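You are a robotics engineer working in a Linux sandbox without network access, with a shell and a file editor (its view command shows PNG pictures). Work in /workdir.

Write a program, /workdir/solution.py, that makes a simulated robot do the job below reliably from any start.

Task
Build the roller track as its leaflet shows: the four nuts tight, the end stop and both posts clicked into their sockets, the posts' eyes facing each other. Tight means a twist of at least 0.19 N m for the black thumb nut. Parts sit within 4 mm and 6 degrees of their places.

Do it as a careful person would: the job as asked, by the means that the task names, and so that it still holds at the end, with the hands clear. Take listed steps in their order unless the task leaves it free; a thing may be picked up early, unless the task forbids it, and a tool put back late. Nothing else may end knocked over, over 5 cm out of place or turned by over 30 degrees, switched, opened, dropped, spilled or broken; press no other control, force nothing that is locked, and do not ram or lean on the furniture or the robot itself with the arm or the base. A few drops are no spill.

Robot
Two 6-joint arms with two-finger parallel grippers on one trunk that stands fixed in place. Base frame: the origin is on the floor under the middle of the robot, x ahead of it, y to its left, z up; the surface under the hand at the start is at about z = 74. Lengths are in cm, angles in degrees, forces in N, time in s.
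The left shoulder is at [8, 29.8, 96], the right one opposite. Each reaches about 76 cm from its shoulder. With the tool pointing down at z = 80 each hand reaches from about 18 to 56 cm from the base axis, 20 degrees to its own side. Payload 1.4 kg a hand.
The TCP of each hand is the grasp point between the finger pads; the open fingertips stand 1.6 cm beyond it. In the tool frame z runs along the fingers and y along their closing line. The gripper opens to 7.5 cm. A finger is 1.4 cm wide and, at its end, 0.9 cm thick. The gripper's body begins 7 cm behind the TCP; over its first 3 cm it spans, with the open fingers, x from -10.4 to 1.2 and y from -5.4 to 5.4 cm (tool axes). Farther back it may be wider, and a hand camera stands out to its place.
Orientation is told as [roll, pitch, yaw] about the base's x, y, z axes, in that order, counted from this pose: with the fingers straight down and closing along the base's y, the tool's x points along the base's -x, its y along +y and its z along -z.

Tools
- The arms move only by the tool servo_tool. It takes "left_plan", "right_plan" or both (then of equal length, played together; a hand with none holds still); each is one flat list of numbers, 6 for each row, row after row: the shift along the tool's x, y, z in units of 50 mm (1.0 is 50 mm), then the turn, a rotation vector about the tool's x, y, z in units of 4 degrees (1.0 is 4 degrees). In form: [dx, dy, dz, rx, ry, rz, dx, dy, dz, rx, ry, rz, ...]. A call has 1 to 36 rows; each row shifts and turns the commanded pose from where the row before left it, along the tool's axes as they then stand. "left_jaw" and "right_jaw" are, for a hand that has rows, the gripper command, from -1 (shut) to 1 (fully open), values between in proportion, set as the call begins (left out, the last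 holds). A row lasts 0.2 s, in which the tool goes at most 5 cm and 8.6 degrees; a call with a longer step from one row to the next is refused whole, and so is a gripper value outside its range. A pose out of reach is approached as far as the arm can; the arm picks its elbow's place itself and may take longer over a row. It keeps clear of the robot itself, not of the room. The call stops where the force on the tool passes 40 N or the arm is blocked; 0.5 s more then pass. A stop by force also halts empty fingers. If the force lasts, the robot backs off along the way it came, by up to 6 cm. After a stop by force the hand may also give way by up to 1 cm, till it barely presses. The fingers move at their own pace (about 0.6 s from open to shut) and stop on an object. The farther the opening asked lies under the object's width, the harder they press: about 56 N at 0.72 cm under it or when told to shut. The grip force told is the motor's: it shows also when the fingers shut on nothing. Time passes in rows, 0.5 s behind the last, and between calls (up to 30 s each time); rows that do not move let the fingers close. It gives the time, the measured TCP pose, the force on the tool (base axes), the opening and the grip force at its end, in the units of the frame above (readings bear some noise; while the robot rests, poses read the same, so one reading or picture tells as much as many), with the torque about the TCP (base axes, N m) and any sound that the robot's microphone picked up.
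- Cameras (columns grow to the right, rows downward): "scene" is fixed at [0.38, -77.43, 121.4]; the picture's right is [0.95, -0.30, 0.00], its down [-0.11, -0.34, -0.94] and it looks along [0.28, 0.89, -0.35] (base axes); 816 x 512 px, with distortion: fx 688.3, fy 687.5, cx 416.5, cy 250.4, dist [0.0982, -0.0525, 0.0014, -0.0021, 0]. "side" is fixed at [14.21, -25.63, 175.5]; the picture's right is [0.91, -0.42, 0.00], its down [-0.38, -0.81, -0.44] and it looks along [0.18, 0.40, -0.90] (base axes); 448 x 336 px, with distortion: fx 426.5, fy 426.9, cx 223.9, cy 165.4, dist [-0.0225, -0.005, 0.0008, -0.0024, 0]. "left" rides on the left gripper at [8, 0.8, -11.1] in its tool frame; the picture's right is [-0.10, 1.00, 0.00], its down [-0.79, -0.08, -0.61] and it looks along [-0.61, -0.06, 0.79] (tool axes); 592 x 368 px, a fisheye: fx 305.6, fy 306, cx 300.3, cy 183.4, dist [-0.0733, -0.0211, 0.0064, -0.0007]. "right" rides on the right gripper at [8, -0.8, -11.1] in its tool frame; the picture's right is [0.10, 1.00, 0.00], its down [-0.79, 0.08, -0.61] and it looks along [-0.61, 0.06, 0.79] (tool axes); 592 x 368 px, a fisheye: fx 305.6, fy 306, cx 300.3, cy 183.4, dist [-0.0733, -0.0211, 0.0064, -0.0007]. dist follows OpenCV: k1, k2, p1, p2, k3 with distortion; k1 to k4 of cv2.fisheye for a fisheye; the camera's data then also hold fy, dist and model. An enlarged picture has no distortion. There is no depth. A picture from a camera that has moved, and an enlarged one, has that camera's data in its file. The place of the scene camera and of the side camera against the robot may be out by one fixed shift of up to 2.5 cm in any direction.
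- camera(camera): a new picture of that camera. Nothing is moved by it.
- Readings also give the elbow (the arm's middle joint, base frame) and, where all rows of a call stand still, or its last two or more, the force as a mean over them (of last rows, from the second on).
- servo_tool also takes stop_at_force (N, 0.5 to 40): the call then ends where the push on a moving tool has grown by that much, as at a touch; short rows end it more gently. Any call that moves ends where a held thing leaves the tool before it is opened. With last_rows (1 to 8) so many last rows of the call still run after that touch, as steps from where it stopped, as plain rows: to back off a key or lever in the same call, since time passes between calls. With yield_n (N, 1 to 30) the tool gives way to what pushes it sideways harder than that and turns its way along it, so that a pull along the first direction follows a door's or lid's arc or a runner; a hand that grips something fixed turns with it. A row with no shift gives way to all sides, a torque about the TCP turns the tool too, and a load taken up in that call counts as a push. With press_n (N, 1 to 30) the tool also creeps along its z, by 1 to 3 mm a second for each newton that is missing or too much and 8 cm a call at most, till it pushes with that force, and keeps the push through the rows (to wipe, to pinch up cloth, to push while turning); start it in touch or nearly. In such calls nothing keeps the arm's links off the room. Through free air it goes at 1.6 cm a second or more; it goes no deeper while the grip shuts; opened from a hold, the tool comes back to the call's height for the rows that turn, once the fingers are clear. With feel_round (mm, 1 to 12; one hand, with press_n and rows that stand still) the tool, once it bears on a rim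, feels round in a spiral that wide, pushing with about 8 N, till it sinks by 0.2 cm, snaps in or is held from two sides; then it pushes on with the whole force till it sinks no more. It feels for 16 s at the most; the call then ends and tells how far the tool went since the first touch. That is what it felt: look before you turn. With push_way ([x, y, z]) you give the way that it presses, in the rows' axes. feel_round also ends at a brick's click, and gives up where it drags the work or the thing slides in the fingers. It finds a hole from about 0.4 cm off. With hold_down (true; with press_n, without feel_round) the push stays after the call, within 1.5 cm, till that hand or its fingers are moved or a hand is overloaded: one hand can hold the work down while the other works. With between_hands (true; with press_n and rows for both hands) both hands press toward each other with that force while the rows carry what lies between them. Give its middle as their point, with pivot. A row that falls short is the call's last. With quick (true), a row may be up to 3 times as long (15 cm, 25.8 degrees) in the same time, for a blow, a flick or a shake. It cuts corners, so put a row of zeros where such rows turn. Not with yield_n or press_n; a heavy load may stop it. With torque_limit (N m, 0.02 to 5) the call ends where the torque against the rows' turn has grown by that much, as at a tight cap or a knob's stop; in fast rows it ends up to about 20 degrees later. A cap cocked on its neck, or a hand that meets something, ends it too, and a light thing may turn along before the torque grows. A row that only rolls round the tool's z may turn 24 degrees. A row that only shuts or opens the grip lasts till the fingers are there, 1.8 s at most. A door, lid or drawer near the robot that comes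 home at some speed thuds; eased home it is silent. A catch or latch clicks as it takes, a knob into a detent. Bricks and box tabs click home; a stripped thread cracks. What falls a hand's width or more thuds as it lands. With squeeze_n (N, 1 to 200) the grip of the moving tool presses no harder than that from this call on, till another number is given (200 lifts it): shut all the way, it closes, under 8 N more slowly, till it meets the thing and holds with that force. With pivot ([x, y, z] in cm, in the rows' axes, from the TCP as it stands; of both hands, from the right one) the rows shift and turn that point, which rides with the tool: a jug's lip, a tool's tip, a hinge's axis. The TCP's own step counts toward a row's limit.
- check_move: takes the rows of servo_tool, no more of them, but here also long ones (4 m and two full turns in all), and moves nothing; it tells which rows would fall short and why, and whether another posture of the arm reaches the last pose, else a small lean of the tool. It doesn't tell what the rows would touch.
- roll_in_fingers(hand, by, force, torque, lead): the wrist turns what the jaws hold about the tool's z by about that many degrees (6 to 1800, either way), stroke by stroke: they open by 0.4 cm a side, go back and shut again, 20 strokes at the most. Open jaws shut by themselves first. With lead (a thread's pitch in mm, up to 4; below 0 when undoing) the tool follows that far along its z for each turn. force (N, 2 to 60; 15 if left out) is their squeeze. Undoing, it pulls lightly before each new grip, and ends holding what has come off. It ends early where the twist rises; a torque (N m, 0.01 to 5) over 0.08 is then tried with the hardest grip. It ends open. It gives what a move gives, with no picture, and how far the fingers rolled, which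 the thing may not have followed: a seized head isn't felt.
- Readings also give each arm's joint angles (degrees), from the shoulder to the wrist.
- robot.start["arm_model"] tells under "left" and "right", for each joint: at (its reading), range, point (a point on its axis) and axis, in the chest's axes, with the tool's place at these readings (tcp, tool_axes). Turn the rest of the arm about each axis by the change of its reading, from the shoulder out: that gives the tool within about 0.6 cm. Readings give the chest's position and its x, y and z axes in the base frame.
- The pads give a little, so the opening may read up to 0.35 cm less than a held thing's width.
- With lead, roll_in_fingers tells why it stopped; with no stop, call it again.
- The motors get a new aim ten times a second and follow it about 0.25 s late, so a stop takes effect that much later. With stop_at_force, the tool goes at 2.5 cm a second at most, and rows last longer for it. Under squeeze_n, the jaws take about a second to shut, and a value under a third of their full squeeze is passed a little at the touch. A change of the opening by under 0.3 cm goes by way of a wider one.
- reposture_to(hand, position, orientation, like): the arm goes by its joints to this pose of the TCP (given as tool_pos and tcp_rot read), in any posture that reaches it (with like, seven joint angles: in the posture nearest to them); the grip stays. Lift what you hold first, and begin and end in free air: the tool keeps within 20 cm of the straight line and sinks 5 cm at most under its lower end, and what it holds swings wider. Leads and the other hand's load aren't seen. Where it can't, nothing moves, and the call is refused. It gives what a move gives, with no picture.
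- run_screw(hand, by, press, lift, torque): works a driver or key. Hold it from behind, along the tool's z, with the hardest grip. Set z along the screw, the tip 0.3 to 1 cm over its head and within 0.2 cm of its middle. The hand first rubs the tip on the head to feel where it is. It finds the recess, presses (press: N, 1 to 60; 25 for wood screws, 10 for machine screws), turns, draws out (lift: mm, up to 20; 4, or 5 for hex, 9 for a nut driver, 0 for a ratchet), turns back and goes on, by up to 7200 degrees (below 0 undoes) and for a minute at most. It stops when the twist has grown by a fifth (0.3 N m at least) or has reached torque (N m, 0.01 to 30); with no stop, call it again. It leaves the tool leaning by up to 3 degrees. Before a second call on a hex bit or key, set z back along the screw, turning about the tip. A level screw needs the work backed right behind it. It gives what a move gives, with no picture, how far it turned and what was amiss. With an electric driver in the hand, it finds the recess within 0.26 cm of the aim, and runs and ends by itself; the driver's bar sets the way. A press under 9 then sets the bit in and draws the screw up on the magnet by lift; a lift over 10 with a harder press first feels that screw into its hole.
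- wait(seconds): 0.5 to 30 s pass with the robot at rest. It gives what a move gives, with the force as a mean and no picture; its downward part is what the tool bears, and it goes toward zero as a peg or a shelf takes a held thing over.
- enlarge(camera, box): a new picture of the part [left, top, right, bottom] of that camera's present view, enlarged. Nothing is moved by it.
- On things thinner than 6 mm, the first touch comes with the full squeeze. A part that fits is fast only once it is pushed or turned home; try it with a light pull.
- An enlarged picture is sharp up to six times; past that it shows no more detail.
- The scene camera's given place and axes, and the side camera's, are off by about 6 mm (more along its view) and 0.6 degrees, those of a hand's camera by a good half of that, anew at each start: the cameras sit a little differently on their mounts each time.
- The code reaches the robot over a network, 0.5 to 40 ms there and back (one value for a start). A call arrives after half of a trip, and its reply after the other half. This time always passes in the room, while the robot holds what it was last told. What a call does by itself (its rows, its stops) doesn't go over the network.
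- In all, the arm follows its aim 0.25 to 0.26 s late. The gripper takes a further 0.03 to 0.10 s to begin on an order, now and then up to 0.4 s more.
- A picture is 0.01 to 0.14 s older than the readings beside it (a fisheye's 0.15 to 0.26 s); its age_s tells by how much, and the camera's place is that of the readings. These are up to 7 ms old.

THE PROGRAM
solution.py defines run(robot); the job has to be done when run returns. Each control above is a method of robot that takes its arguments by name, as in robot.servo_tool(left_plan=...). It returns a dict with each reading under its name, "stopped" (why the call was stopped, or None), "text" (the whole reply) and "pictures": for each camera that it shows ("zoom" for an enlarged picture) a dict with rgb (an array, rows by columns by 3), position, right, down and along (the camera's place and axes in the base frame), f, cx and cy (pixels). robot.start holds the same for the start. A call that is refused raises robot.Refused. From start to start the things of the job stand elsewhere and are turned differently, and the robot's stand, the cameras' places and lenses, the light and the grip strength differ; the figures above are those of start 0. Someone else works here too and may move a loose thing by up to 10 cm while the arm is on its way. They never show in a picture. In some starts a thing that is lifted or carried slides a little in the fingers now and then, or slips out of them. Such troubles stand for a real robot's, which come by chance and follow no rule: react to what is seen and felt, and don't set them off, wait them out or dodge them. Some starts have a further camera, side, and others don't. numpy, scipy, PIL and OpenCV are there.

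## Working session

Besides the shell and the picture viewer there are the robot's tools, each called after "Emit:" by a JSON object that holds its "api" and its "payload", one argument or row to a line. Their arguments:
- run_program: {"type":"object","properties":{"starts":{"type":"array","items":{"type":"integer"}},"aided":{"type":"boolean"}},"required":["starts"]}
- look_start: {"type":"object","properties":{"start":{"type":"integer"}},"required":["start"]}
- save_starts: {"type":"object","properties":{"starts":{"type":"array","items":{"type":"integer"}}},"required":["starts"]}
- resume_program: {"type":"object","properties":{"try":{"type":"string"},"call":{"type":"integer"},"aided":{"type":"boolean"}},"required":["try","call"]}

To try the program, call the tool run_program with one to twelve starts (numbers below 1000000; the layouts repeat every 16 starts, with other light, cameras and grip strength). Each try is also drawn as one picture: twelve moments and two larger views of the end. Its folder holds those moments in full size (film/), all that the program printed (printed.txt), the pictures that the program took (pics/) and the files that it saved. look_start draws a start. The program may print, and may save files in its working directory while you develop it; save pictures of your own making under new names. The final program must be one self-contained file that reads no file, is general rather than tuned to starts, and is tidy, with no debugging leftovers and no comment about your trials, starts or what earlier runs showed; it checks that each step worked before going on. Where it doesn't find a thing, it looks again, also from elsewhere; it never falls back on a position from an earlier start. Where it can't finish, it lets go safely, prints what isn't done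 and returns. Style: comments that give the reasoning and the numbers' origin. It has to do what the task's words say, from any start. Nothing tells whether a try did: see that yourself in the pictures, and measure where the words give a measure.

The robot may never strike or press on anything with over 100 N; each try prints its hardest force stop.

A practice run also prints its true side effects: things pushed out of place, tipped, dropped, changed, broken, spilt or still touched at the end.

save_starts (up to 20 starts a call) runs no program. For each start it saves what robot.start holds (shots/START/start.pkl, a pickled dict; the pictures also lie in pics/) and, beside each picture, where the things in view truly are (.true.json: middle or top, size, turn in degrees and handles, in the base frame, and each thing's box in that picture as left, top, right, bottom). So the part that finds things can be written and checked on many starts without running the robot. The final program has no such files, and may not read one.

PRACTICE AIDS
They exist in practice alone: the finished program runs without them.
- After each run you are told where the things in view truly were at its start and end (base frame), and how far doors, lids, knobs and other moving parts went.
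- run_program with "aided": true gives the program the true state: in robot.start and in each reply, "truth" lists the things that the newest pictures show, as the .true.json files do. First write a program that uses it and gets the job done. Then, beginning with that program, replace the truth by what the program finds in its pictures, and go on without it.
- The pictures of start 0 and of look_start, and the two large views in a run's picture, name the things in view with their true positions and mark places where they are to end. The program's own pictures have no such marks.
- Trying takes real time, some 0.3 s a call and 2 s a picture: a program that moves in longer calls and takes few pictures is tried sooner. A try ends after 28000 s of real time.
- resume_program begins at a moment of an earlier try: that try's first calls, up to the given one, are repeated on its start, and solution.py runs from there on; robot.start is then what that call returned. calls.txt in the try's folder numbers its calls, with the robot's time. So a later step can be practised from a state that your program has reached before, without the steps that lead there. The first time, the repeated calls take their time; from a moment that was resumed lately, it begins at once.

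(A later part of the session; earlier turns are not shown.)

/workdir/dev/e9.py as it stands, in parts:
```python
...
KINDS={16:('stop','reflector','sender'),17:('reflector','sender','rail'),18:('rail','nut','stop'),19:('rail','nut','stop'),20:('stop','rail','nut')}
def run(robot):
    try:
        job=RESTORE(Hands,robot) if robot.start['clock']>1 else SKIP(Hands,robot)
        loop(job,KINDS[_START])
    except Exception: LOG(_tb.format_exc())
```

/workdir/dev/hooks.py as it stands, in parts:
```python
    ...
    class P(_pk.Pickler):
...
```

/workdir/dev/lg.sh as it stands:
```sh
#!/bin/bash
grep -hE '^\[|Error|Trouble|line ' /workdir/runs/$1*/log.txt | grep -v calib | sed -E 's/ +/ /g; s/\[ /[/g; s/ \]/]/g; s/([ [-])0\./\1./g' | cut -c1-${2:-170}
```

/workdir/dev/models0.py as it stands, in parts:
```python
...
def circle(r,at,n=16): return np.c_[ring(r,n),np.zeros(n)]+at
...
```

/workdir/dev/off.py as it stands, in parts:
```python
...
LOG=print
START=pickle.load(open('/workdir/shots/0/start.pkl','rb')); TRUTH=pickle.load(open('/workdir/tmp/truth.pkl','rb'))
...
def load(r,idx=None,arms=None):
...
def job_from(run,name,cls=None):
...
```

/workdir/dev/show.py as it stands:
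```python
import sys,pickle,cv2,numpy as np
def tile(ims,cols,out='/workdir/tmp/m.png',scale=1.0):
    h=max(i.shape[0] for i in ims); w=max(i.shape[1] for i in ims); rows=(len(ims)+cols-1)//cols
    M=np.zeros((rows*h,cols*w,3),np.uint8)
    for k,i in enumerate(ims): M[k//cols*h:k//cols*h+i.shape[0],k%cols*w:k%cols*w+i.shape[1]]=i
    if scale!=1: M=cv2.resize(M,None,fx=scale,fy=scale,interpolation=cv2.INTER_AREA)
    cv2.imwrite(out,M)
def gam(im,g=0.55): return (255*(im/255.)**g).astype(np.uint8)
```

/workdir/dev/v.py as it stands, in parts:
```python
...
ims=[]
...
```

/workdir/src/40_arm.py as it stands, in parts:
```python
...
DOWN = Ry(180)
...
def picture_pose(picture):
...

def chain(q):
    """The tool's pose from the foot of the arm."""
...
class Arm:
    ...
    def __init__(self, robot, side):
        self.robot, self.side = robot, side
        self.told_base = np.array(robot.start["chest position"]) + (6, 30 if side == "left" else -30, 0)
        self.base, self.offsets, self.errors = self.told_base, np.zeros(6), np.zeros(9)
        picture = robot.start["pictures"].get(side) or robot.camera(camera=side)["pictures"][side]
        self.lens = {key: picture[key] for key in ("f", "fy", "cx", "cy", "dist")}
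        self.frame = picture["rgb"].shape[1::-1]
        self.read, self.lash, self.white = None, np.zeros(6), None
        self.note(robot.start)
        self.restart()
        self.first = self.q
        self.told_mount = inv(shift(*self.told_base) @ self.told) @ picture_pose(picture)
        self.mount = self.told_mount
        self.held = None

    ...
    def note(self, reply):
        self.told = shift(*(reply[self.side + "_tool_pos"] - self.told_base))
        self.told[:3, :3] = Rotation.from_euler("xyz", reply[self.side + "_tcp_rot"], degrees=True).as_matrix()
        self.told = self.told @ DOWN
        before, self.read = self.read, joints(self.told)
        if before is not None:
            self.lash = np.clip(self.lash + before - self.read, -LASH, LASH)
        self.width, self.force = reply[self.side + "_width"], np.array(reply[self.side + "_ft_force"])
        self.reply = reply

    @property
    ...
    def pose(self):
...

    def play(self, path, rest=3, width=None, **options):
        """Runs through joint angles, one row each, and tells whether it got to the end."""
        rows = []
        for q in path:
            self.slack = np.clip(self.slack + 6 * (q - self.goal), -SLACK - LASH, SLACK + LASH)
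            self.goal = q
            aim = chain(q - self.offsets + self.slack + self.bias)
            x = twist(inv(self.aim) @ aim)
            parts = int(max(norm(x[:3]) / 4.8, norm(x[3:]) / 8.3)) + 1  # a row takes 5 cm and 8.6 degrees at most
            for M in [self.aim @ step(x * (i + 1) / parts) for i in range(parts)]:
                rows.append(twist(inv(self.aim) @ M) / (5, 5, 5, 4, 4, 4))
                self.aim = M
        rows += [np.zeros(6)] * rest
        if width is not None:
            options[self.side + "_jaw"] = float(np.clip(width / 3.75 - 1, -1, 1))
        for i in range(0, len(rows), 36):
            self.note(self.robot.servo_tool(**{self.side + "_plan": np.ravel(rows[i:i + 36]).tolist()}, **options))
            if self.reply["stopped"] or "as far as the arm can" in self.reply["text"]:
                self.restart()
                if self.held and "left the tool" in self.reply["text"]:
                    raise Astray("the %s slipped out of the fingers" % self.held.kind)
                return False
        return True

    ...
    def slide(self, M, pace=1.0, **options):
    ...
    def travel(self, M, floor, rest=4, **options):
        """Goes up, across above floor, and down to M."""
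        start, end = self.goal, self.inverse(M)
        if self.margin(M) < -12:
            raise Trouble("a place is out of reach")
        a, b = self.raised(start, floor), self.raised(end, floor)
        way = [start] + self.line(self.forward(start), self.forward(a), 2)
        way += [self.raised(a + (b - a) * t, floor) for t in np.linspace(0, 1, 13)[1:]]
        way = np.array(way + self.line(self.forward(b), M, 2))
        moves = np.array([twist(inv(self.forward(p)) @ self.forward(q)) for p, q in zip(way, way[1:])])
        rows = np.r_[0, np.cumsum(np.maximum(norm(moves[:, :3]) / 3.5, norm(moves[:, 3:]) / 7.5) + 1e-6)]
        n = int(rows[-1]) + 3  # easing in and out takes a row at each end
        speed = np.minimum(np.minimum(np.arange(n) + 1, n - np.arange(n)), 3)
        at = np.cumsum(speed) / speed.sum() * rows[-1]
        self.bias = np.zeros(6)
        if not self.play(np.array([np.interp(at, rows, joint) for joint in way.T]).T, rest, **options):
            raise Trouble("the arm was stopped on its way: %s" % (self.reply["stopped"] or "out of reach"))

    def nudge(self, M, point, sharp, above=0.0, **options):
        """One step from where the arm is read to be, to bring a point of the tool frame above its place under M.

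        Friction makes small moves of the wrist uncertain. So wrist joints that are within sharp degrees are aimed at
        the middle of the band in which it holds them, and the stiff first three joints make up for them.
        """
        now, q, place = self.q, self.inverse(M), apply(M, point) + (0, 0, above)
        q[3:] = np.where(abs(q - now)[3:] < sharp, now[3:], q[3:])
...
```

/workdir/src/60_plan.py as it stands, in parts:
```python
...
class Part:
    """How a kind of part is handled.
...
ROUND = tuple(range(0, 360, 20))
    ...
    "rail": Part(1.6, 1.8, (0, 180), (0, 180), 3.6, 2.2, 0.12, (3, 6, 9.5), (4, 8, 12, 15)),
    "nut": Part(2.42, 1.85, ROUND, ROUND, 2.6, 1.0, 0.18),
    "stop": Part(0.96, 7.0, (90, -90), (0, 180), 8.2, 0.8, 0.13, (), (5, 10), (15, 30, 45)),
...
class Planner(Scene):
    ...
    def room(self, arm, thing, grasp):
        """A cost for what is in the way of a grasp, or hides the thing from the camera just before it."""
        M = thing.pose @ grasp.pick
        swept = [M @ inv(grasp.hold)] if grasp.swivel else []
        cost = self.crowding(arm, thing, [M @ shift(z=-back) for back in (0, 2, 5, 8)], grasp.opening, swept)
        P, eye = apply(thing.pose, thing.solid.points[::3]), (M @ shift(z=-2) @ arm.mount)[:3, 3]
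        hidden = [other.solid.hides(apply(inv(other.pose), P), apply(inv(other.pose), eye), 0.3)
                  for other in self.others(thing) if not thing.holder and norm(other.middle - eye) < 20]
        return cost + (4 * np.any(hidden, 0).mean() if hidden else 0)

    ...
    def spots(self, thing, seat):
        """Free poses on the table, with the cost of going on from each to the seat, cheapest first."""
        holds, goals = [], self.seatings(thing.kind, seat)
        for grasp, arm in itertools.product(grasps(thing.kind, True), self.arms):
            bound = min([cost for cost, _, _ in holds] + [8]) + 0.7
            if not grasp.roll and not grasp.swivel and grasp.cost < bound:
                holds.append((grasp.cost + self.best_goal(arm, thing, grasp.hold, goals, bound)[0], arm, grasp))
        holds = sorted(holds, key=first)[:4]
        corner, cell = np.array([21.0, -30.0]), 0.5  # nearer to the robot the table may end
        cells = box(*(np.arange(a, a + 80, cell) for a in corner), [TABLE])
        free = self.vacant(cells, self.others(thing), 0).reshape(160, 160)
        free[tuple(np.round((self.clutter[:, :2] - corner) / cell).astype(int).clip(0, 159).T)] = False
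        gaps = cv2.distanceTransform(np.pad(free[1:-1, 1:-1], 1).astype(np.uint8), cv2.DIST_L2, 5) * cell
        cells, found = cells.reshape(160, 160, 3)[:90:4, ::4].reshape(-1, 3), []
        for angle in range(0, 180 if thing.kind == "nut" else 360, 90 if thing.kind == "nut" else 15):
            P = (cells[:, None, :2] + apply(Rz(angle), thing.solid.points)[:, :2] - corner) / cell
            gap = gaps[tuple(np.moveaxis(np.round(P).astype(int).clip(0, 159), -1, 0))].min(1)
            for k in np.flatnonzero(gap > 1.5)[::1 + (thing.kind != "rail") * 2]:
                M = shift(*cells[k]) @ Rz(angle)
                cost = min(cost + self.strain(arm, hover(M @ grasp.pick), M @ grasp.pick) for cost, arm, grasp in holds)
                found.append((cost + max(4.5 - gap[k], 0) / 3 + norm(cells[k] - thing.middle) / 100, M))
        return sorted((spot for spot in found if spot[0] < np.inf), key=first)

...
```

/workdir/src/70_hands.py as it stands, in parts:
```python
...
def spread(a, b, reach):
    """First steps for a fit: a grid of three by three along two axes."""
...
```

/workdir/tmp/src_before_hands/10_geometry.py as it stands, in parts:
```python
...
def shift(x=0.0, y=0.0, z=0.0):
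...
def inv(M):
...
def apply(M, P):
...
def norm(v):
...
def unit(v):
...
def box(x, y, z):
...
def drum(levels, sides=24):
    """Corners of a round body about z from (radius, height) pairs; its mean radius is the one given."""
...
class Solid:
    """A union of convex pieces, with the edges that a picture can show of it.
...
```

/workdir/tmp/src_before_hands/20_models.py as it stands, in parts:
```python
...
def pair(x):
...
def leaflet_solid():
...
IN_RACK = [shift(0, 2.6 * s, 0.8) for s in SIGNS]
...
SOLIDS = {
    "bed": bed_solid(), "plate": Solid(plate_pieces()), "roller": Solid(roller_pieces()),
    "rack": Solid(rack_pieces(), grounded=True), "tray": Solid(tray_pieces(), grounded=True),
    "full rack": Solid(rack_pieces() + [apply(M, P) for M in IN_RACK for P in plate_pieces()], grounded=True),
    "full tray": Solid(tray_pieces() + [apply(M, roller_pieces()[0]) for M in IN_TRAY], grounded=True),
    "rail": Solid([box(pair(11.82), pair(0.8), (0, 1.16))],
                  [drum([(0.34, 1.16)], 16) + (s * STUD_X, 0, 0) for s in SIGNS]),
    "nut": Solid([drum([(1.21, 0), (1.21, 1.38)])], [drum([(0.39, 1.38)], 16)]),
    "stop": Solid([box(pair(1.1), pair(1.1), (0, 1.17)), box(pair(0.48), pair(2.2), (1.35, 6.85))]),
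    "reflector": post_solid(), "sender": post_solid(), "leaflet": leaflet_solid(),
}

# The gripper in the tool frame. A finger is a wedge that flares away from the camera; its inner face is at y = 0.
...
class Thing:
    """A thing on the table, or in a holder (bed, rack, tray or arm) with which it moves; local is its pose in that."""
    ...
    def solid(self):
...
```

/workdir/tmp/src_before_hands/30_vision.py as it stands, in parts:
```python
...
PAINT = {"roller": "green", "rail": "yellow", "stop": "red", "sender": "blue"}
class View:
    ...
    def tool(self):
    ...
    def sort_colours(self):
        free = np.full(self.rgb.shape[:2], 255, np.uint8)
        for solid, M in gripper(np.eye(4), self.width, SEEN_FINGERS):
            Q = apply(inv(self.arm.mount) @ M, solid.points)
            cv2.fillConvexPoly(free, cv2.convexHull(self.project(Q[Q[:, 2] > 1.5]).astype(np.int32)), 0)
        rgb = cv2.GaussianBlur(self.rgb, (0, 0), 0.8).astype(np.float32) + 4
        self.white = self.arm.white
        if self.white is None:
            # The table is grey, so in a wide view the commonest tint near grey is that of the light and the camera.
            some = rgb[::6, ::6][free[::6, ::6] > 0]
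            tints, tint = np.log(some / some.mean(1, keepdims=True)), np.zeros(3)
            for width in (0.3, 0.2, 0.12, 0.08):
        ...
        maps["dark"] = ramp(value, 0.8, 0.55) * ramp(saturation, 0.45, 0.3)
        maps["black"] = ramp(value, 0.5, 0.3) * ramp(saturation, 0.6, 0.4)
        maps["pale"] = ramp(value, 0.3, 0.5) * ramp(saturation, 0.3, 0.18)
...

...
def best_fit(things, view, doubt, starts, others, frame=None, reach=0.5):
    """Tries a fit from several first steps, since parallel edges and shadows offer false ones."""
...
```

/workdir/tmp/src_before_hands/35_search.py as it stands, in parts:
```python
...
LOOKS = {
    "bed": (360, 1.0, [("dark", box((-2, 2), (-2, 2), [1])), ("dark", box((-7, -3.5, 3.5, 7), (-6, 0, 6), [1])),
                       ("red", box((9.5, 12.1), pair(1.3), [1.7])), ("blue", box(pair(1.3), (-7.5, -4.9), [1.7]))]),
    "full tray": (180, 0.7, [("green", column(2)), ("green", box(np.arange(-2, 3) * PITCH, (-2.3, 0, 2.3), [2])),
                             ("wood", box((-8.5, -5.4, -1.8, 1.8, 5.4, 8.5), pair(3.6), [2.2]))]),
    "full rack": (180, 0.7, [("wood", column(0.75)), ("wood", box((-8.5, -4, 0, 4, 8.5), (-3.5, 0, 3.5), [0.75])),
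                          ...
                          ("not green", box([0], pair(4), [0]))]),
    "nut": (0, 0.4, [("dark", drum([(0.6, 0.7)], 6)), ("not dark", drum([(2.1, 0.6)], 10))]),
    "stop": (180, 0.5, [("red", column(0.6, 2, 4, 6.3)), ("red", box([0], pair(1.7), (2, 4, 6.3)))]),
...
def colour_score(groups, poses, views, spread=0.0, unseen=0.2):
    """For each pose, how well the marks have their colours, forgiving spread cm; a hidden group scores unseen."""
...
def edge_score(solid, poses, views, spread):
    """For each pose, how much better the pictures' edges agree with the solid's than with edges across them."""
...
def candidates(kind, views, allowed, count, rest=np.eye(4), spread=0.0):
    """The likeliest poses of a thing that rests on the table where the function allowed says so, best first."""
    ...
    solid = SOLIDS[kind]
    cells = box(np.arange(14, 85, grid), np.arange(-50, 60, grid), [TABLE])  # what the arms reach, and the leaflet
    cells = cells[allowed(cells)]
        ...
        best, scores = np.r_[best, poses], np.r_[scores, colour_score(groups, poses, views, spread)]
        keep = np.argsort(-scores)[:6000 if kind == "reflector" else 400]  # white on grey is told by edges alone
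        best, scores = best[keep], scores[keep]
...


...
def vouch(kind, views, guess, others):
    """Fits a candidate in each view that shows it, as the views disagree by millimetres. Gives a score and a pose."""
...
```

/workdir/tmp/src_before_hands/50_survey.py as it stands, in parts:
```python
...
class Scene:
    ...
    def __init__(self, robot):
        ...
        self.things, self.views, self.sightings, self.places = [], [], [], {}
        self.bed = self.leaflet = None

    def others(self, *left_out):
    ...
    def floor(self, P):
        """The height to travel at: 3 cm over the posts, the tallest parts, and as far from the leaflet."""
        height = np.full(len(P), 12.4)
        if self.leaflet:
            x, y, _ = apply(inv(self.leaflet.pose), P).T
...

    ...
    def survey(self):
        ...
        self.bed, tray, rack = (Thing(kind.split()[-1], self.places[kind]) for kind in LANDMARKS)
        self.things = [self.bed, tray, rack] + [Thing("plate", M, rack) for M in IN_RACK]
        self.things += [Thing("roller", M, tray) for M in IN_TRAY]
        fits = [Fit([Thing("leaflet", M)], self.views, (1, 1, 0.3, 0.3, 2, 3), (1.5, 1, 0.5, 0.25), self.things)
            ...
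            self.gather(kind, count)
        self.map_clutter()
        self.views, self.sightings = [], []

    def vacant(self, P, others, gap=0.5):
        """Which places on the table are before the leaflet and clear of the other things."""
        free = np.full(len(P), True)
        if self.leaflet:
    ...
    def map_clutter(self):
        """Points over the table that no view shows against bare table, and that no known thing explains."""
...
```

View /workdir/tmp/m.png

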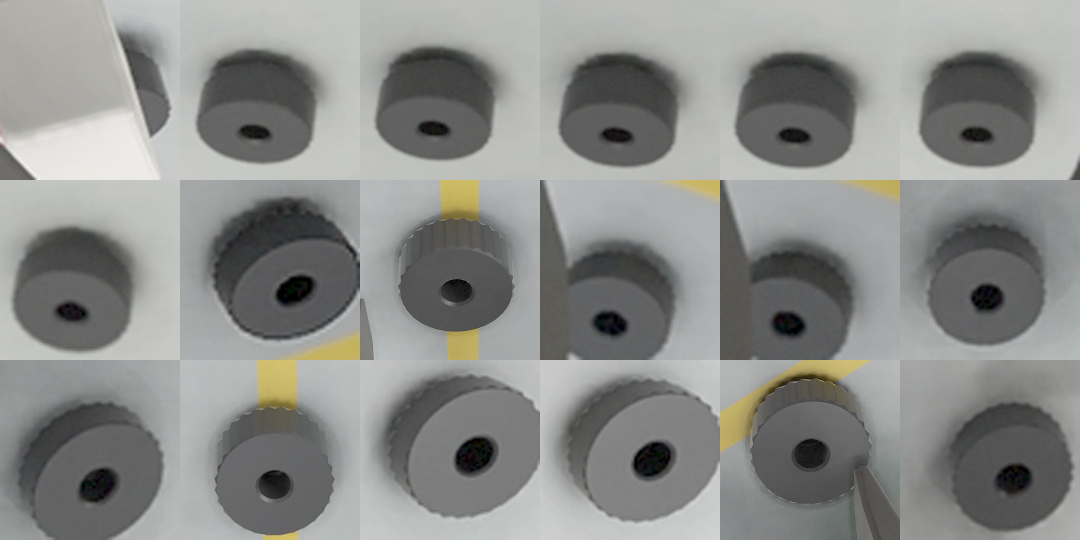

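```bash
cd /workdir/dev; timeout 500 python3 - <<'P'
from off import *
V=[]
for r,idx in (('019_start19',[19,20,21,23,27]),('019_start18',[15,16,18,42,43,45,69,70,72])):
    for v in load(r,idx):
        v.width=v.meta['width'] if v.meta['hi'] is None else 2.42
        n=min([t for t in v.things if t.kind=='nut'],key=lambda t:norm(t.middle-v.tool[:3,3])); V.append((v,n))
def trial(r,lo,hole,show=False):
    SOLIDS['nut']=Solid([drum([(r,lo),(r,1.4)])],[drum([(hole,1.4)],16)]); S=[];X=[]
    for v,n in V:
        f=best_fit([n],v,(.3,.3,.3,.1,.1,.01),spread(0,1,.15)[:5],[],None,0.3); S.append(f.score); X.append(apply(inv(v.tool),f.pose[:3,3]) if v.meta['hi'] is not None else f.x[:3])
    print(r,lo,hole,'%.3f'%np.mean(S),np.array(S))
    if show: print(np.array(X).T)
for lo in (0,.15,.25,.3,.35,.4): trial(1.19,lo,.39)
for r in (1.14,1.17,1.22): trial(r,.28,.39)
for h in (.31,.35,.42): trial(1.19,.28,h)
trial(1.19,.28,.39,True)
P
```

```text
1.19 0 0.39 0.660 [0.78 0.77 0.67 0.54 0.57 0.64 0.6  0.61 0.8  0.65 0.62 0.77 0.63 0.58]
1.19 0.15 0.39 0.670 [0.8  0.79 0.68 0.56 0.56 0.7  0.58 0.63 0.8  0.65 0.67 0.79 0.64 0.55]
1.19 0.25 0.39 0.689 [0.78 0.77 0.73 0.6  0.62 0.71 0.61 0.61 0.77 0.67 0.72 0.77 0.66 0.61]
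1.19 0.3 0.39 0.720 [0.78 0.78 0.76 0.64 0.67 0.67 0.67 0.7  0.8  0.72 0.72 0.79 0.71 0.68]
1.19 0.35 0.39 0.740 [0.78 0.78 0.78 0.66 0.68 0.7  0.75 0.75 0.81 0.75 0.72 0.79 0.74 0.69]
1.19 0.4 0.39 0.748 [0.78 0.77 0.78 0.67 0.68 0.73 0.79 0.76 0.81 0.76 0.69 0.79 0.75 0.72]
1.14 0.28 0.39 0.677 [0.79 0.78 0.7  0.56 0.59 0.7  0.62 0.6  0.77 0.66 0.7  0.78 0.64 0.59]
1.17 0.28 0.39 0.697 [0.78 0.77 0.73 0.6  0.62 0.7  0.65 0.64 0.78 0.69 0.72 0.78 0.67 0.64]
1.22 0.28 0.39 0.714 [0.77 0.76 0.77 0.63 0.66 0.67 0.67 0.7  0.79 0.72 0.72 0.78 0.7  0.66]
1.19 0.28 0.31 0.660 [0.7  0.7  0.66 0.59 0.61 0.69 0.6  0.62 0.71 0.68 0.69 0.75 0.62 0.61]
1.19 0.28 0.35 0.665 [0.72 0.71 0.67 0.59 0.6  0.7  0.61 0.62 0.72 0.69 0.69 0.76 0.64 0.6 ]
1.19 0.28 0.42 0.695 [0.75 0.75 0.74 0.62 0.64 0.67 0.65 0.65 0.77 0.69 0.7  0.76 0.68 0.65]
1.19 0.28 0.39 0.706 [0.77 0.77 0.75 0.62 0.64 0.69 0.65 0.66 0.79 0.7  0.72 0.78 0.69 0.65]
[[ 0.28 -0.03  0.22  0.27  0.26 -0.22 -0.39 -0.41 -0.19 -0.11 -0.22 -0.22  0.1   0.06]
 [-0.16 -0.14 -0.01 -0.01 -0.01  0.14 -0.02 -0.03 -0.37 -0.01 -0.02 -0.35 -0.01 -0.01]
 [ 0.09  0.2   1.69  1.71  1.73  0.24  1.91  1.95  0.25  1.91  2.03  0.21  1.79  1.85]]
```

```bash
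cd /workdir/dev; timeout 550 python3 - <<'P'
from off import *
V=[]
for r,idx in (('019_start19',[19,20,21,23,27]),('019_start18',[15,16,18,42,43,45,69,70,72])):
    for v in load(r,idx):
        v.width=v.meta['width'] if v.meta['hi'] is None else 2.42
        n=min([t for t in v.things if t.kind=='nut'],key=lambda t:norm(t.middle-v.tool[:3,3])); V.append((v,n))
def trial(r,lo,hole,rt=None,show=False):
    SOLIDS['nut']=Solid([drum([(r,lo),(rt or r,1.4)])],[drum([(hole,1.4)],16)]); S=[];X=[]
    for v,n in V:
        f=best_fit([n],v,(.3,.3,.3,.1,.1,.01),spread(0,1,.15)[:5],[],None,0.3); S.append(f.score); X.append(apply(inv(v.tool),f.pose[:3,3]) if v.meta['hi'] is not None else f.x[:3])
    print(r,lo,hole,rt,'%.3f'%np.mean(S),np.array(S))
    if show: print(np.array(X).T)
for lo in (.37,.4,.43,.47): trial(1.2,lo,.39)
for r,rt in ((1.22,1.22),(1.24,1.24),(1.23,1.18),(1.21,1.17),(1.25,1.2)): trial(r,.4,.39,rt)
trial(1.2,.4,.38); trial(1.2,.4,.4,None,True)
P
```

```text
1.2 0.37 0.39 None 0.747 [0.78 0.78 0.79 0.66 0.69 0.72 0.78 0.76 0.81 0.76 0.71 0.79 0.75 0.71]
1.2 0.4 0.39 None 0.749 [0.77 0.77 0.78 0.68 0.69 0.74 0.79 0.77 0.8  0.76 0.69 0.78 0.76 0.72]
1.2 0.43 0.39 None 0.742 [0.76 0.76 0.77 0.67 0.68 0.74 0.79 0.76 0.78 0.75 0.67 0.78 0.75 0.72]
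1.2 0.47 0.39 None 0.726 [0.74 0.74 0.75 0.67 0.68 0.74 0.77 0.73 0.76 0.73 0.65 0.77 0.74 0.7 ]
1.22 0.4 0.39 1.22 0.746 [0.76 0.75 0.77 0.68 0.69 0.74 0.8  0.79 0.78 0.76 0.68 0.77 0.75 0.72]
1.24 0.4 0.39 1.24 0.737 [0.74 0.74 0.77 0.68 0.69 0.74 0.8  0.77 0.76 0.74 0.65 0.77 0.74 0.72]
1.23 0.4 0.39 1.18 0.723 [0.8  0.79 0.76 0.64 0.66 0.65 0.72 0.72 0.78 0.71 0.75 0.77 0.7  0.67]
1.21 0.4 0.39 1.17 0.727 [0.8  0.79 0.76 0.63 0.66 0.67 0.72 0.72 0.8  0.72 0.74 0.78 0.71 0.69]
1.25 0.4 0.39 1.2 0.733 [0.79 0.8  0.77 0.65 0.67 0.68 0.74 0.74 0.78 0.73 0.75 0.77 0.72 0.67]
1.2 0.4 0.38 None 0.744 [0.76 0.76 0.76 0.68 0.69 0.73 0.79 0.76 0.79 0.76 0.69 0.78 0.75 0.71]
1.2 0.4 0.4 None 0.750 [0.77 0.77 0.78 0.68 0.69 0.74 0.79 0.77 0.8  0.76 0.69 0.78 0.75 0.72]
[[ 0.3  -0.01  0.24  0.28  0.28  0.01 -0.2  -0.28 -0.18 -0.11 -0.19 -0.19  0.1   0.11]
 [-0.12 -0.1  -0.01 -0.01 -0.01  0.12  0.   -0.   -0.37 -0.01 -0.01 -0.33 -0.01 -0.01]
 [ 0.    0.11  1.68  1.7   1.71  0.01  1.7   1.79  0.22  1.92  2.    0.13  1.81  1.81]]
```

```bash
cd /workdir && python3 - <<'P'
def sub(f,a,b,n=1):
    s=open(f).read(); assert s.count(a)>=1,(f,a); open(f,'w').write(s.replace(a,b,n))
sub('src/20_models.py','''Solid([drum([(1.21, 0), (1.21, 1.38)])], [drum([(0.39, 1.38)], 16)])''','''Solid([drum([(1.2, 0.4), (1.2, 1.4)]), drum([(0.6, 0), (0.6, 0.4)], 8)], [drum([(0.4, 1.4)], 16)], True)''')
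sub('src/60_plan.py','Part(2.42, 1.85, ROUND, ROUND, 2.6, 1.0, 0.18)','Part(2.4, 1.95, ROUND, ROUND, 2.6, 1.0, 0.18)')
sub('src/35_search.py','("dark", drum([(0.6, 0.7)], 6)), ("not dark", drum([(2.1, 0.6)], 10))','("dark", drum([(0.6, 0.9)], 6)), ("not dark", drum([(2.1, 0.8)], 10))')
open('dev/e10.py','w').write('''def run(robot):
    print(robot.start.keys()); print(robot.start['text'])
    R=Rotation.from_euler('xyz',robot.start['left_tcp_rot'],degrees=True).as_matrix()@DOWN[:3,:3]; d=-R[2]
    def go(cm,**o):
        r=robot.servo_tool(left_plan=list(d*cm/5)+[0]*3+[0]*12,**o); t=[l for l in r['text'].split('\\n') if not l.startswith(('right','chest','left_'))]
        print(cm,r['left_tool_pos'],r['left_ft_force'],t,[k for k in r if k not in robot.start]); return r
    for i in range(9):
        if go(0.2)['stopped']: break
    for i in range(14): go(-0.2)
''')
P
./build.sh dev/e10.py
```

```text
(no output)
```

Emit:
{"api": "resume_program", "payload": {
  "try": "019_start20",
  "call": 31
}}

```text
start 20: the program ran to its end; ended at 69 s after 23 calls; force stops 0; side effects: track stop is still touched; picture: runs/020_start20/film.png
truly, at the start (base frame, cm): track bed middle [44.6, 27.1, 77.9], turned -90.0 degrees; notched side plate middle [59.2, 30.0, 77.1], turned -92.0 degrees; guide rail middle [62.9, 1.6, 74.6], turned -85.0 degrees; notched side plate middle [64.4, 29.8, 77.1], turned -92.0 degrees; guide rail middle [67.2, 1.0, 74.6], turned -90.0 degrees; track roller middle [42.4, 5.8, 76.0], turned -96.0 degrees; track roller middle [42.1, 2.3, 76.0], turned -96.0 degrees; track roller middle [41.7, -1.3, 76.0], turned -96.0 degrees; track roller middle [41.4, -4.9, 76.0], turned -96.0 degrees; track roller middle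 [41.0, -8.5, 76.0], turned -96.0 degrees; black thumb nut middle [32.0, 19.3, 74.7], turned 167.0 degrees; black thumb nut middle [31.9, -9.8, 74.7], turned -114.0 degrees; black thumb nut middle [55.4, 8.8, 74.7], turned -49.0 degrees; black thumb nut middle [45.4, -14.8, 74.7], turned -32.0 degrees; light sender middle [53.6, -7.6, 78.2], turned -113.0 degrees; reflector post middle [35.8, -14.8, 78.2], turned 65.0 degrees
truly, at the end (base frame, cm): track bed middle [44.6, 27.1, 77.9], turned -90.0 degrees; notched side plate middle [59.2, 30.0, 77.1], turned -92.0 degrees; guide rail middle [62.9, 1.6, 74.6], turned -85.0 degrees; notched side plate middle [64.4, 29.8, 77.1], turned -92.0 degrees; guide rail middle [67.2, 1.0, 74.6], turned -90.0 degrees; track roller middle [42.4, 5.8, 76.0], turned -96.0 degrees; track roller middle [42.1, 2.3, 76.0], turned -96.0 degrees; track roller middle [41.7, -1.3, 76.0], turned -96.0 degrees; track roller middle [41.4, -4.9, 76.0], turned -96.0 degrees; track roller middle [41.0, -8.5, 76.0], turned -96.0 degrees; black thumb nut middle [32.0, 19.3, 74.7], turned 167.0 degrees; black thumb nut middle [31.9, -9.8, 74.7], turned -114.0 degrees; black thumb nut middle [55.4, 8.8, 74.7], turned -49.0 degrees; black thumb nut middle [45.4, -14.8, 74.7], turned -32.0 degrees; light sender middle [53.6, -7.6, 78.2], turned -113.0 degrees; reflector post middle [35.8, -14.8, 78.2], turned 65.0 degrees
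[]
0.2 [45.23, 15.94, 82.17] [-2.2, 0.6, 7.7] ['clock: 48.6', "left joints allow a turn about the tool's z of: [140.0, -100.0]"] []
0.2 [45.21, 15.94, 82.08] [-2.7, -0.3, 15.0] ['clock: 49.7', "left joints allow a turn about the tool's z of: [140.0, -100.0]"] []
0.2 [45.2, 15.95, 82.05] [-2.5, 0.3, 17.5] ['clock: 50.8', "left joints allow a turn about the tool's z of: [140.0, -100.0]"] []
0.2 [45.12, 15.9, 82.0] [-2.9, -0.2, 21.5] ['clock: 51.9', "left joints allow a turn about the tool's z of: [140.0, -100.0]"] []
0.2 [45.14, 15.9, 81.95] [-5.1, 1.4, 24.1] ['clock: 53.0', "left joints allow a turn about the tool's z of: [140.0, -100.0]"] []
-0.2 [45.14, 15.88, 82.0] [-5.4, 1.9, 20.5] ['clock: 54.1', "left joints allow a turn about the tool's z of: [140.0, -100.0]"] []
-0.2 [45.15, 15.93, 82.03] [-3.8, 0.8, 19.7] ['clock: 55.2', "left joints allow a turn about the tool's z of: [140.0, -100.0]"] []
-0.2 [45.17, 15.95, 82.08] [-3.3, 0.9, 14.7] ['clock: 56.4', "left joints allow a turn about the tool's z of: [140.0, -100.0]"] []
-0.2 [45.17, 15.9, 82.12] [-5.8, 2.1, 10.8] ['clock: 57.5', "left joints allow a turn about the tool's z of: [140.0, -100.0]"] []
-0.2 [45.2, 15.93, 82.18] [-3.6, 0.2, 7.7] ['clock: 58.6', "left joints allow a turn about the tool's z of: [140.0, -100.0]"] []
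-0.2 [45.18, 15.89, 82.22] [-1.9, -0.5, 6.3] ['clock: 59.7', "left joints allow a turn about the tool's z of: [140.0, -100.0]"] []
-0.2 [45.18, 15.84, 82.27] [-1.9, 0.5, 1.8] ['clock: 60.8', "left joints allow a turn about the tool's z of: [140.0, -100.0]"] []
-0.2 [45.22, 15.88, 82.32] [-3.4, 0.5, -5.2] ['clock: 61.9', "left joints allow a turn about the tool's z of: [140.0, -100.0]"] []
-0.2 [45.22, 15.84, 82.37] [-1.9, 1.1, -7.1] ['clock: 63.0', "left joints allow a turn about the tool's z of: [140.0, -100.0]"] []
-0.2 [45.22, 15.87, 82.58] [-0.2, 0.2, -1.6] ['clock: 64.2', "left joints allow a turn about the tool's z of: [140.0, -100.0]", 'heard: pop'] ['heard']
-0.2 [45.21, 15.82, 82.74] [0.9, 0.3, -1.3] ['clock: 65.3', "left joints allow a turn about the tool's z of: [140.0, -100.0]"] []
-0.2 [45.21, 15.93, 82.97] [-0.2, -0.3, -1.7] ['clock: 66.4', "left joints allow a turn about the tool's z of: [140.0, -100.0]"] []
-0.2 [45.15, 15.88, 83.08] [-0.1, 0.0, -0.9] ['clock: 67.5', "left joints allow a turn about the tool's z of: [140.0, -100.0]"] []
-0.2 [45.17, 15.87, 83.29] [1.6, -0.6, -0.8] ['clock: 68.6', "left joints allow a turn about the tool's z of: [140.0, -100.0]"] []
```

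```bash
cd /workdir && sed -n '1p;22,27p' runs/020_start20/printed.txt | cut -c1-330; grep -n "^0.2" runs/020_start20/printed.txt | head -5 | cut -c1-250
```

```text
dict_keys(['stopped', 'text', 'clock', 'left_tool_pos', 'left_tcp_rot', 'left_ft_force', 'left_mean force', 'left_torque', 'left_width', 'left_grip_force', 'left_joint angles', 'left_elbow', 'right_tool_pos', 'right_tcp_rot', 'right_ft_force', 'right_mean force', 'right_torque', 'right_width', 'right_grip_force', 'right_joint an
chest position: [-0.0, 0.02, 96.0]
chest axes: [[1.0, 0.0, 0.0], [0.0, 1.0, 0.0], [0.0, 0.0, 1.0]]
0.2 [45.23, 15.94, 82.49] [-1.6, -0.6, -0.2] ['clock: 44.1', "left joints allow a turn about the tool's z of: [140.0, -100.0]"] []
0.2 [45.18, 15.91, 82.39] [-0.4, -1.1, 1.6] ['clock: 45.2', "left joints allow a turn about the tool's z of: [140.0, -100.0]"] []
0.2 [45.22, 15.89, 82.26] [-0.7, 0.0, 2.1] ['clock: 46.4', "left joints allow a turn about the tool's z of: [140.0, -100.0]", 'heard: snap'] ['heard']
0.2 [45.23, 15.92, 82.2] [-3.0, 0.7, 6.8] ['clock: 47.5', "left joints allow a turn about the tool's z of: [140.0, -100.0]"] []
24:0.2 [45.23, 15.94, 82.49] [-1.6, -0.6, -0.2] ['clock: 44.1', "left joints allow a turn about the tool's z of: [140.0, -100.0]"] []
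25:0.2 [45.18, 15.91, 82.39] [-0.4, -1.1, 1.6] ['clock: 45.2', "left joints allow a turn about the tool's z of: [140.0, -100.0]"] []
26:0.2 [45.22, 15.89, 82.26] [-0.7, 0.0, 2.1] ['clock: 46.4', "left joints allow a turn about the tool's z of: [140.0, -100.0]", 'heard: snap'] ['heard']
27:0.2 [45.23, 15.92, 82.2] [-3.0, 0.7, 6.8] ['clock: 47.5', "left joints allow a turn about the tool's z of: [140.0, -100.0]"] []
28:0.2 [45.23, 15.94, 82.17] [-2.2, 0.6, 7.7] ['clock: 48.6', "left joints allow a turn about the tool's z of: [140.0, -100.0]"] []
```

```bash
cd /workdir && dev/lg.sh 019_start19 150 | grep -E "v(46|47|57|58)\]"; cd dev; timeout 200 python3 v.py 019_start19 46 47 48 49 55 58 -s 0.6
```

```text
[384.3 v46] locate nut [.26 -.63 -.08 -.26 -.93 -.] .82 216
[387.2 v47] locate nut [-.08 .06 -.03 -. -.01 -.] .06 341
[387.2 v47] TROUBLE the nut does not show where it was
[458.0 v57] locate nut [.24 -.07 -.08 -.17 -.88 -.] .82 209
[460.7 v58] locate nut [.04 -. -.09 -. -.01 -.] .06 344
[460.7 v58] TROUBLE the nut does not show where it was
```

View /workdir/tmp/m.png

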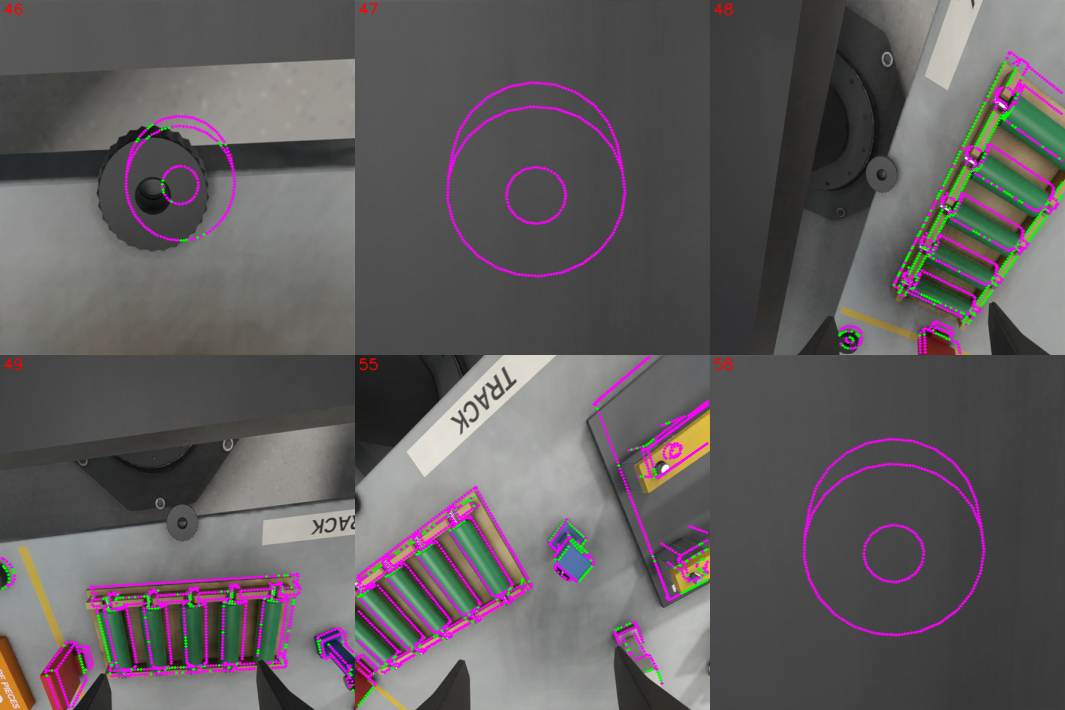

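```bash
cd /workdir/dev; timeout 200 python3 - <<'P'
from off import *
import json
s=1/0.6
E={46:[(0,74),(354,58)],48:[(98,0),(46,354)],49:[(0,112),(354,68)]}
A=[];b=[]
for v in load('019_start19',list(E)):
    for p in E[v.index]:
        d=v.pose[:3,:3]@np.r_[(np.array(p)*s-v.centre)/v.f,1]; c=v.pose[:3,3]; print(v.index,c,d[0]/-d[2]); n=unit(np.array([d[2],-d[0]])); A.append(n); b.append(n@c[[0,2]])
print(np.linalg.lstsq(np.array(A),np.array(b),rcond=None)[:2])
for v in load('019_start19',[47,58]): print(v.pose[:3,3])
ims=[gam(cv2.imread('/workdir/runs/019_start19/film/'+sorted(os.listdir('/workdir/runs/019_start19/film'))[0]),0.6),gam(START['pictures']['scene']['rgb'][:,:,::-1].copy(),0.6)]
p=START['pictures']['scene']; C=picture_pose(p); K=np.array([[p['f'],0,p['cx']],[0,p['fy'],p['cy']],[0,0,1]])
for x,z,col in ((16,88,(0,0,255)),(16,89.3,(0,255,0))):
    Q=apply(inv(C),box([x],np.arange(-50,51,5),[z])); px=cv2.projectPoints(Q,np.zeros(3),np.zeros(3),K,np.array(p['dist']))[0][:,0]
    for q in px: cv2.circle(ims[1],tuple(q.astype(int)),2,col,-1)
tile([cv2.resize(i,(680,450)) for i in ims],2)
P
```

```text
46 [14.69  6.22 97.22] 0.14770591877667924
46 [14.69  6.22 97.22] 0.14881594871306597
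48 [ 21.07   9.64 101.77] -0.3058639729267808
48 [ 21.07   9.64 101.77] -0.3062564807573826
49 [ 18.1    6.13 101.75] -0.09427194421149154
49 [ 18.1    6.13 101.75] -0.08095537850858305
(array([16.46, 86.21]), array([0.25]))
[14.85  5.75 88.23]
[14.76  6.03 88.17]
```

View /workdir/tmp/m.png

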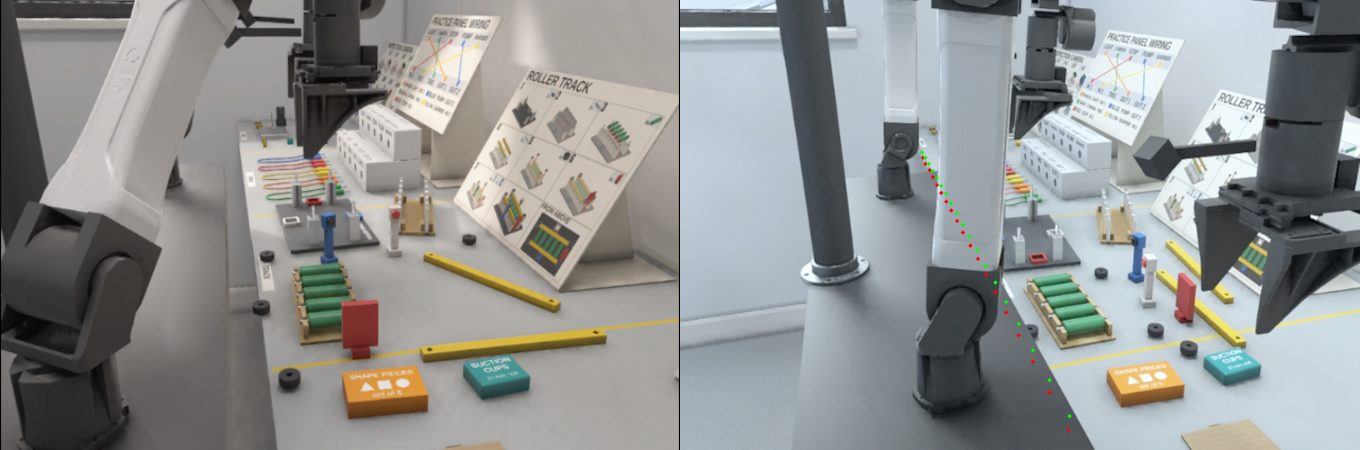

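```bash
cd /workdir && cat > tmp/ed.py <<'P'
def sub(f,a,b,n=1):
    f=f if '/' in f else __import__('glob').glob('/workdir/src/%s*'%f)[0]
    s=open(f).read(); assert s.count(a)>=1,(f,a); open(f,'w').write(s.replace(a,b,n))
def cut(f,a,b,new):
    "replaces from a up to (not including) b"
    f=f if '/' in f else __import__('glob').glob('/workdir/src/%s*'%f)[0]
    s=open(f).read(); i=s.index(a); j=s.index(b,i) if b else len(s); open(f,'w').write(s[:i]+new+s[j:])
P
PYTHONPATH=tmp python3 - <<'P'
from ed import *
sub('20','''"leaflet": leaflet_solid(),
}''','''"leaflet": leaflet_solid(),
    "stand": Solid([box((4, 16.4), pair(42), (78, 87.5))]),  # the front of the slab that bears the arms, in the base frame
}''')
sub('40','''        self.read, self.lash, self.white = None, np.zeros(6), None
''','''        self.read, self.lash, self.white, self.heard = None, np.zeros(6), None, ""
''')
sub('40','''        self.reply = reply
''','''        self.reply, self.heard = reply, self.heard + str(reply.get("heard", ""))
''')
sub('40','''    def play(self, path''','''    def rebase(self):
        """Takes the aim anew from the readings after a move through free air, when each joint trails by its slack.

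        Rows are steps from the robot's aim, so a degree of error in it grows to half a cm within 30 cm.
        """
        self.goal, self.bias = self.q, np.zeros(6)
        self.aim = chain(self.goal - self.offsets + self.slack)

    def play(self, path''')
sub('40','''(self.reply["stopped"] or "out of reach"))
''','''(self.reply["stopped"] or "out of reach"))
        LOG("   miss", self.goal - self.q)
        self.rebase()

    def back_off(self, distance=4.0):
        """Draws the hand back along its fingers."""
        self.slide(self.pose @ shift(z=-distance), 1.5)
        self.rebase()
''')
sub('35','np.arange(14, 85, grid)','np.arange(18, 85, grid)')
sub('50','''        height = np.full(len(P), 12.4)
''','''        height = np.where(P[:, 0] < 19, 15.5, 12.4)  # the stand's slab ends at x = 16.4, 13.5 cm over the table
''')
sub('50','''        self.things = [self.bed, tray, rack] + [Thing("plate", M, rack) for M in IN_RACK]
''','''        self.things = [self.bed, tray, rack, Thing("stand", np.eye(4))] + [Thing("plate", M, rack) for M in IN_RACK]
''')
sub('50','''        self.map_clutter()
        self.views''','''        self.map_clutter()
        # The bench's front edge is not seen, but the kit stands behind it, and the leaflet is within 5 degrees of square.
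        self.front = self.leaflet.pose if self.leaflet else np.eye(4)
        self.front = self.front @ shift(3 + min(apply(inv(self.front), thing.bounds)[:, 0].min()
                                                for thing in self.things if thing.kind != "stand"))
        self.views''')
sub('50','self.bed = self.leaflet = None','self.bed = self.leaflet = self.front = self.clutter = None')
sub('60','''0.5  # nearer to the robot the table may end''','0.5')
sub('60','''        free = self.vacant(cells, self.others(thing), 0).reshape(160, 160)
''','''        free = (self.vacant(cells, self.others(thing), 0) & (apply(inv(self.front), cells)[:, 0] > -1.5)).reshape(160, 160)
''')
sub('60','''if not thing.holder and norm(other.middle - eye) < 20]
        return cost + (4 * np.any(hidden, 0).mean() if hidden else 0)''','''if not thing.holder and norm(other.middle - eye) < 15 + other.solid.radius]
        share = np.any(hidden, 0).mean() if hidden else 0
        return cost + 3 * share / (1.1 - share)''')
P
cd dev; timeout 200 python3 - <<'P'
from off import *
for idx in ([48,49],[59,60]):
  V=load('019_start19',idx); T=[t for t in V[0].things]
  M=shift(20.6,5.4,74)
  f=[best_fit([Thing('nut',M)],v,(.5,.5,.1,.1,.1,.01),spread(0,1,.6),[]) for v in V]; print([(x.score,x.pose[:3,3]) for x in f])
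  for v,x in zip(V,f): print([colour_score([g],x.pose[None],[v]) for g in LOOKS['nut'][2]],edge_score(SOLIDS['nut'],x.pose[None],[v],.37))
  print(vouch('nut',V,f[0].pose,T)[0])
  for M in candidates('nut',V,lambda P:norm(P-(20.5,5,74))<12,6,spread=.15): print(M[:2,3],vouch('nut',V,M,T)[0])
P
```

```text
[(np.float64(0.7194084066974992), array([20.08,  5.62, 74.04])), (np.float64(0.7457806571390456), array([20.35,  5.7 , 74.03]))]
[array([0.93]), array([0.25])] [0.52]
[array([0.93]), array([0.25])] [0.47]
0.2649183043883241
[29.2  7.2] 0.08619544914287529
[24.8 -2.4] 0.09239697362879652
[21.6 16.8] 0.07258448471347115
[27.6  7.2] 0.09916309486667758
[30.8  7.2] 0.11417578135574297
[26.  13.6] 0.1064759296442778
[(np.float64(0.7160559435938462), array([20.07,  5.6 , 74.04])), (np.float64(0.7348601350430924), array([20.37,  5.74, 74.03]))]
[array([0.93]), array([0.35])] [0.53]
[array([0.93]), array([0.27])] [0.48]
0.314139263359246
[20.8  5.6] 0.30822431862591404
[21.6 16.8] 0.05864152491942751
[29.2  7.2] 0.07548518303593052
[26.  13.6] 0.03754228125660229
[31.6  7.2] 0.10116730368929457
[24.8 -2.4] 0.06970017256138762
```

```bash
cd /workdir && PYTHONPATH=tmp python3 - <<'P'
from ed import *
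sub('30','''        maps["black"]''','''        maps["lighter"] = 1 - 0.6 * maps["dark"]  # asks little, as shadows and the bench's edge are dark too
        maps["black"]''')
sub('35','("not dark", drum([(2.1, 0.8)], 10))','("lighter", drum([(2.1, 0.8)], 10))')
sub('35','''[:6000 if kind == "reflector" else 400]  # white on grey is told by edges alone''','''[:400 if kind in PAINT or span > 5 else 6000]  # small grey things are told by edges''')
P
cd dev; timeout 550 python3 - <<'P'
from off import *
for idx in ([48,49],[59,60]):
  V=load('019_start19',idx); T=[t for t in V[0].things]
  print([(M[:2,3].round(),round(float(vouch('nut',V,M,T)[0]),2)) for M in candidates('nut',V,lambda P:norm(P-(20.5,5,74))<12,4,spread=.15)])
for r in ('014_start16','016_start17','016_start18','016_start19','016_start20'):
    j=job_from(r,'survey'); V=load(r,range(16)); V=[v for v in V if abs(v.width-7.5)<.3][:12]
    for v in V:
        a=j.arms[v.arm.side=='right']; v.arm=a
    T=[t for t in j.things if t.kind not in('nut','reflector')]; t=time.time()
    R=sorted([(round(float(vouch('nut',V,M,T)[0]),2),M[:2,3].round().tolist()) for M in candidates('nut',V,lambda P:j.vacant(P,T),9,spread=.15)],reverse=True)
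    print(r,R[:7],'%.0fs'%(time.time()-t))
P
```

```text
[(array([20.,  6.]), 0.49), (array([25., -2.]), 0.12), (array([29.,  7.]), 0.09), (array([22., 17.]), 0.09)]
[(array([20.,  6.]), 0.51), (array([22., 17.]), 0.07), (array([25., -2.]), 0.08), (array([26., 14.]), 0.04)]
014_start16 [(0.7, [40.0, 9.0]), (0.63, [22.0, -6.0]), (0.61, [42.0, -16.0]), (0.61, [40.0, -11.0]), (0.22, [42.0, -18.0]), (0.19, [48.0, 56.0]), (0.18, [51.0, 58.0])] 7s
016_start17 [(0.7, [41.0, 11.0]), (0.64, [48.0, -12.0]), (0.63, [55.0, -16.0]), (0.6, [57.0, 2.0]), (0.22, [59.0, 2.0]), (0.21, [56.0, -16.0]), (0.19, [22.0, -30.0])] 8s
016_start18 [(0.68, [45.0, 4.0]), (0.67, [50.0, 45.0]), (0.66, [33.0, -8.0]), (0.61, [57.0, 28.0]), (0.24, [51.0, 44.0]), (0.21, [48.0, 54.0]), (0.19, [56.0, 27.0])] 6s
016_start19 [(0.7, [22.0, 24.0]), (0.67, [58.0, 22.0]), (0.67, [22.0, -11.0]), (0.59, [20.0, 6.0]), (0.22, [57.0, 23.0]), (0.21, [57.0, 22.0]), (0.16, [43.0, 22.0])] 6s
016_start20 [(0.68, [45.0, -15.0]), (0.67, [32.0, -10.0]), (0.64, [55.0, 8.0]), (0.6, [32.0, 19.0]), (0.19, [59.0, 56.0]), (0.17, [36.0, -16.0]), (0.17, [35.0, -15.0])] 7s
```

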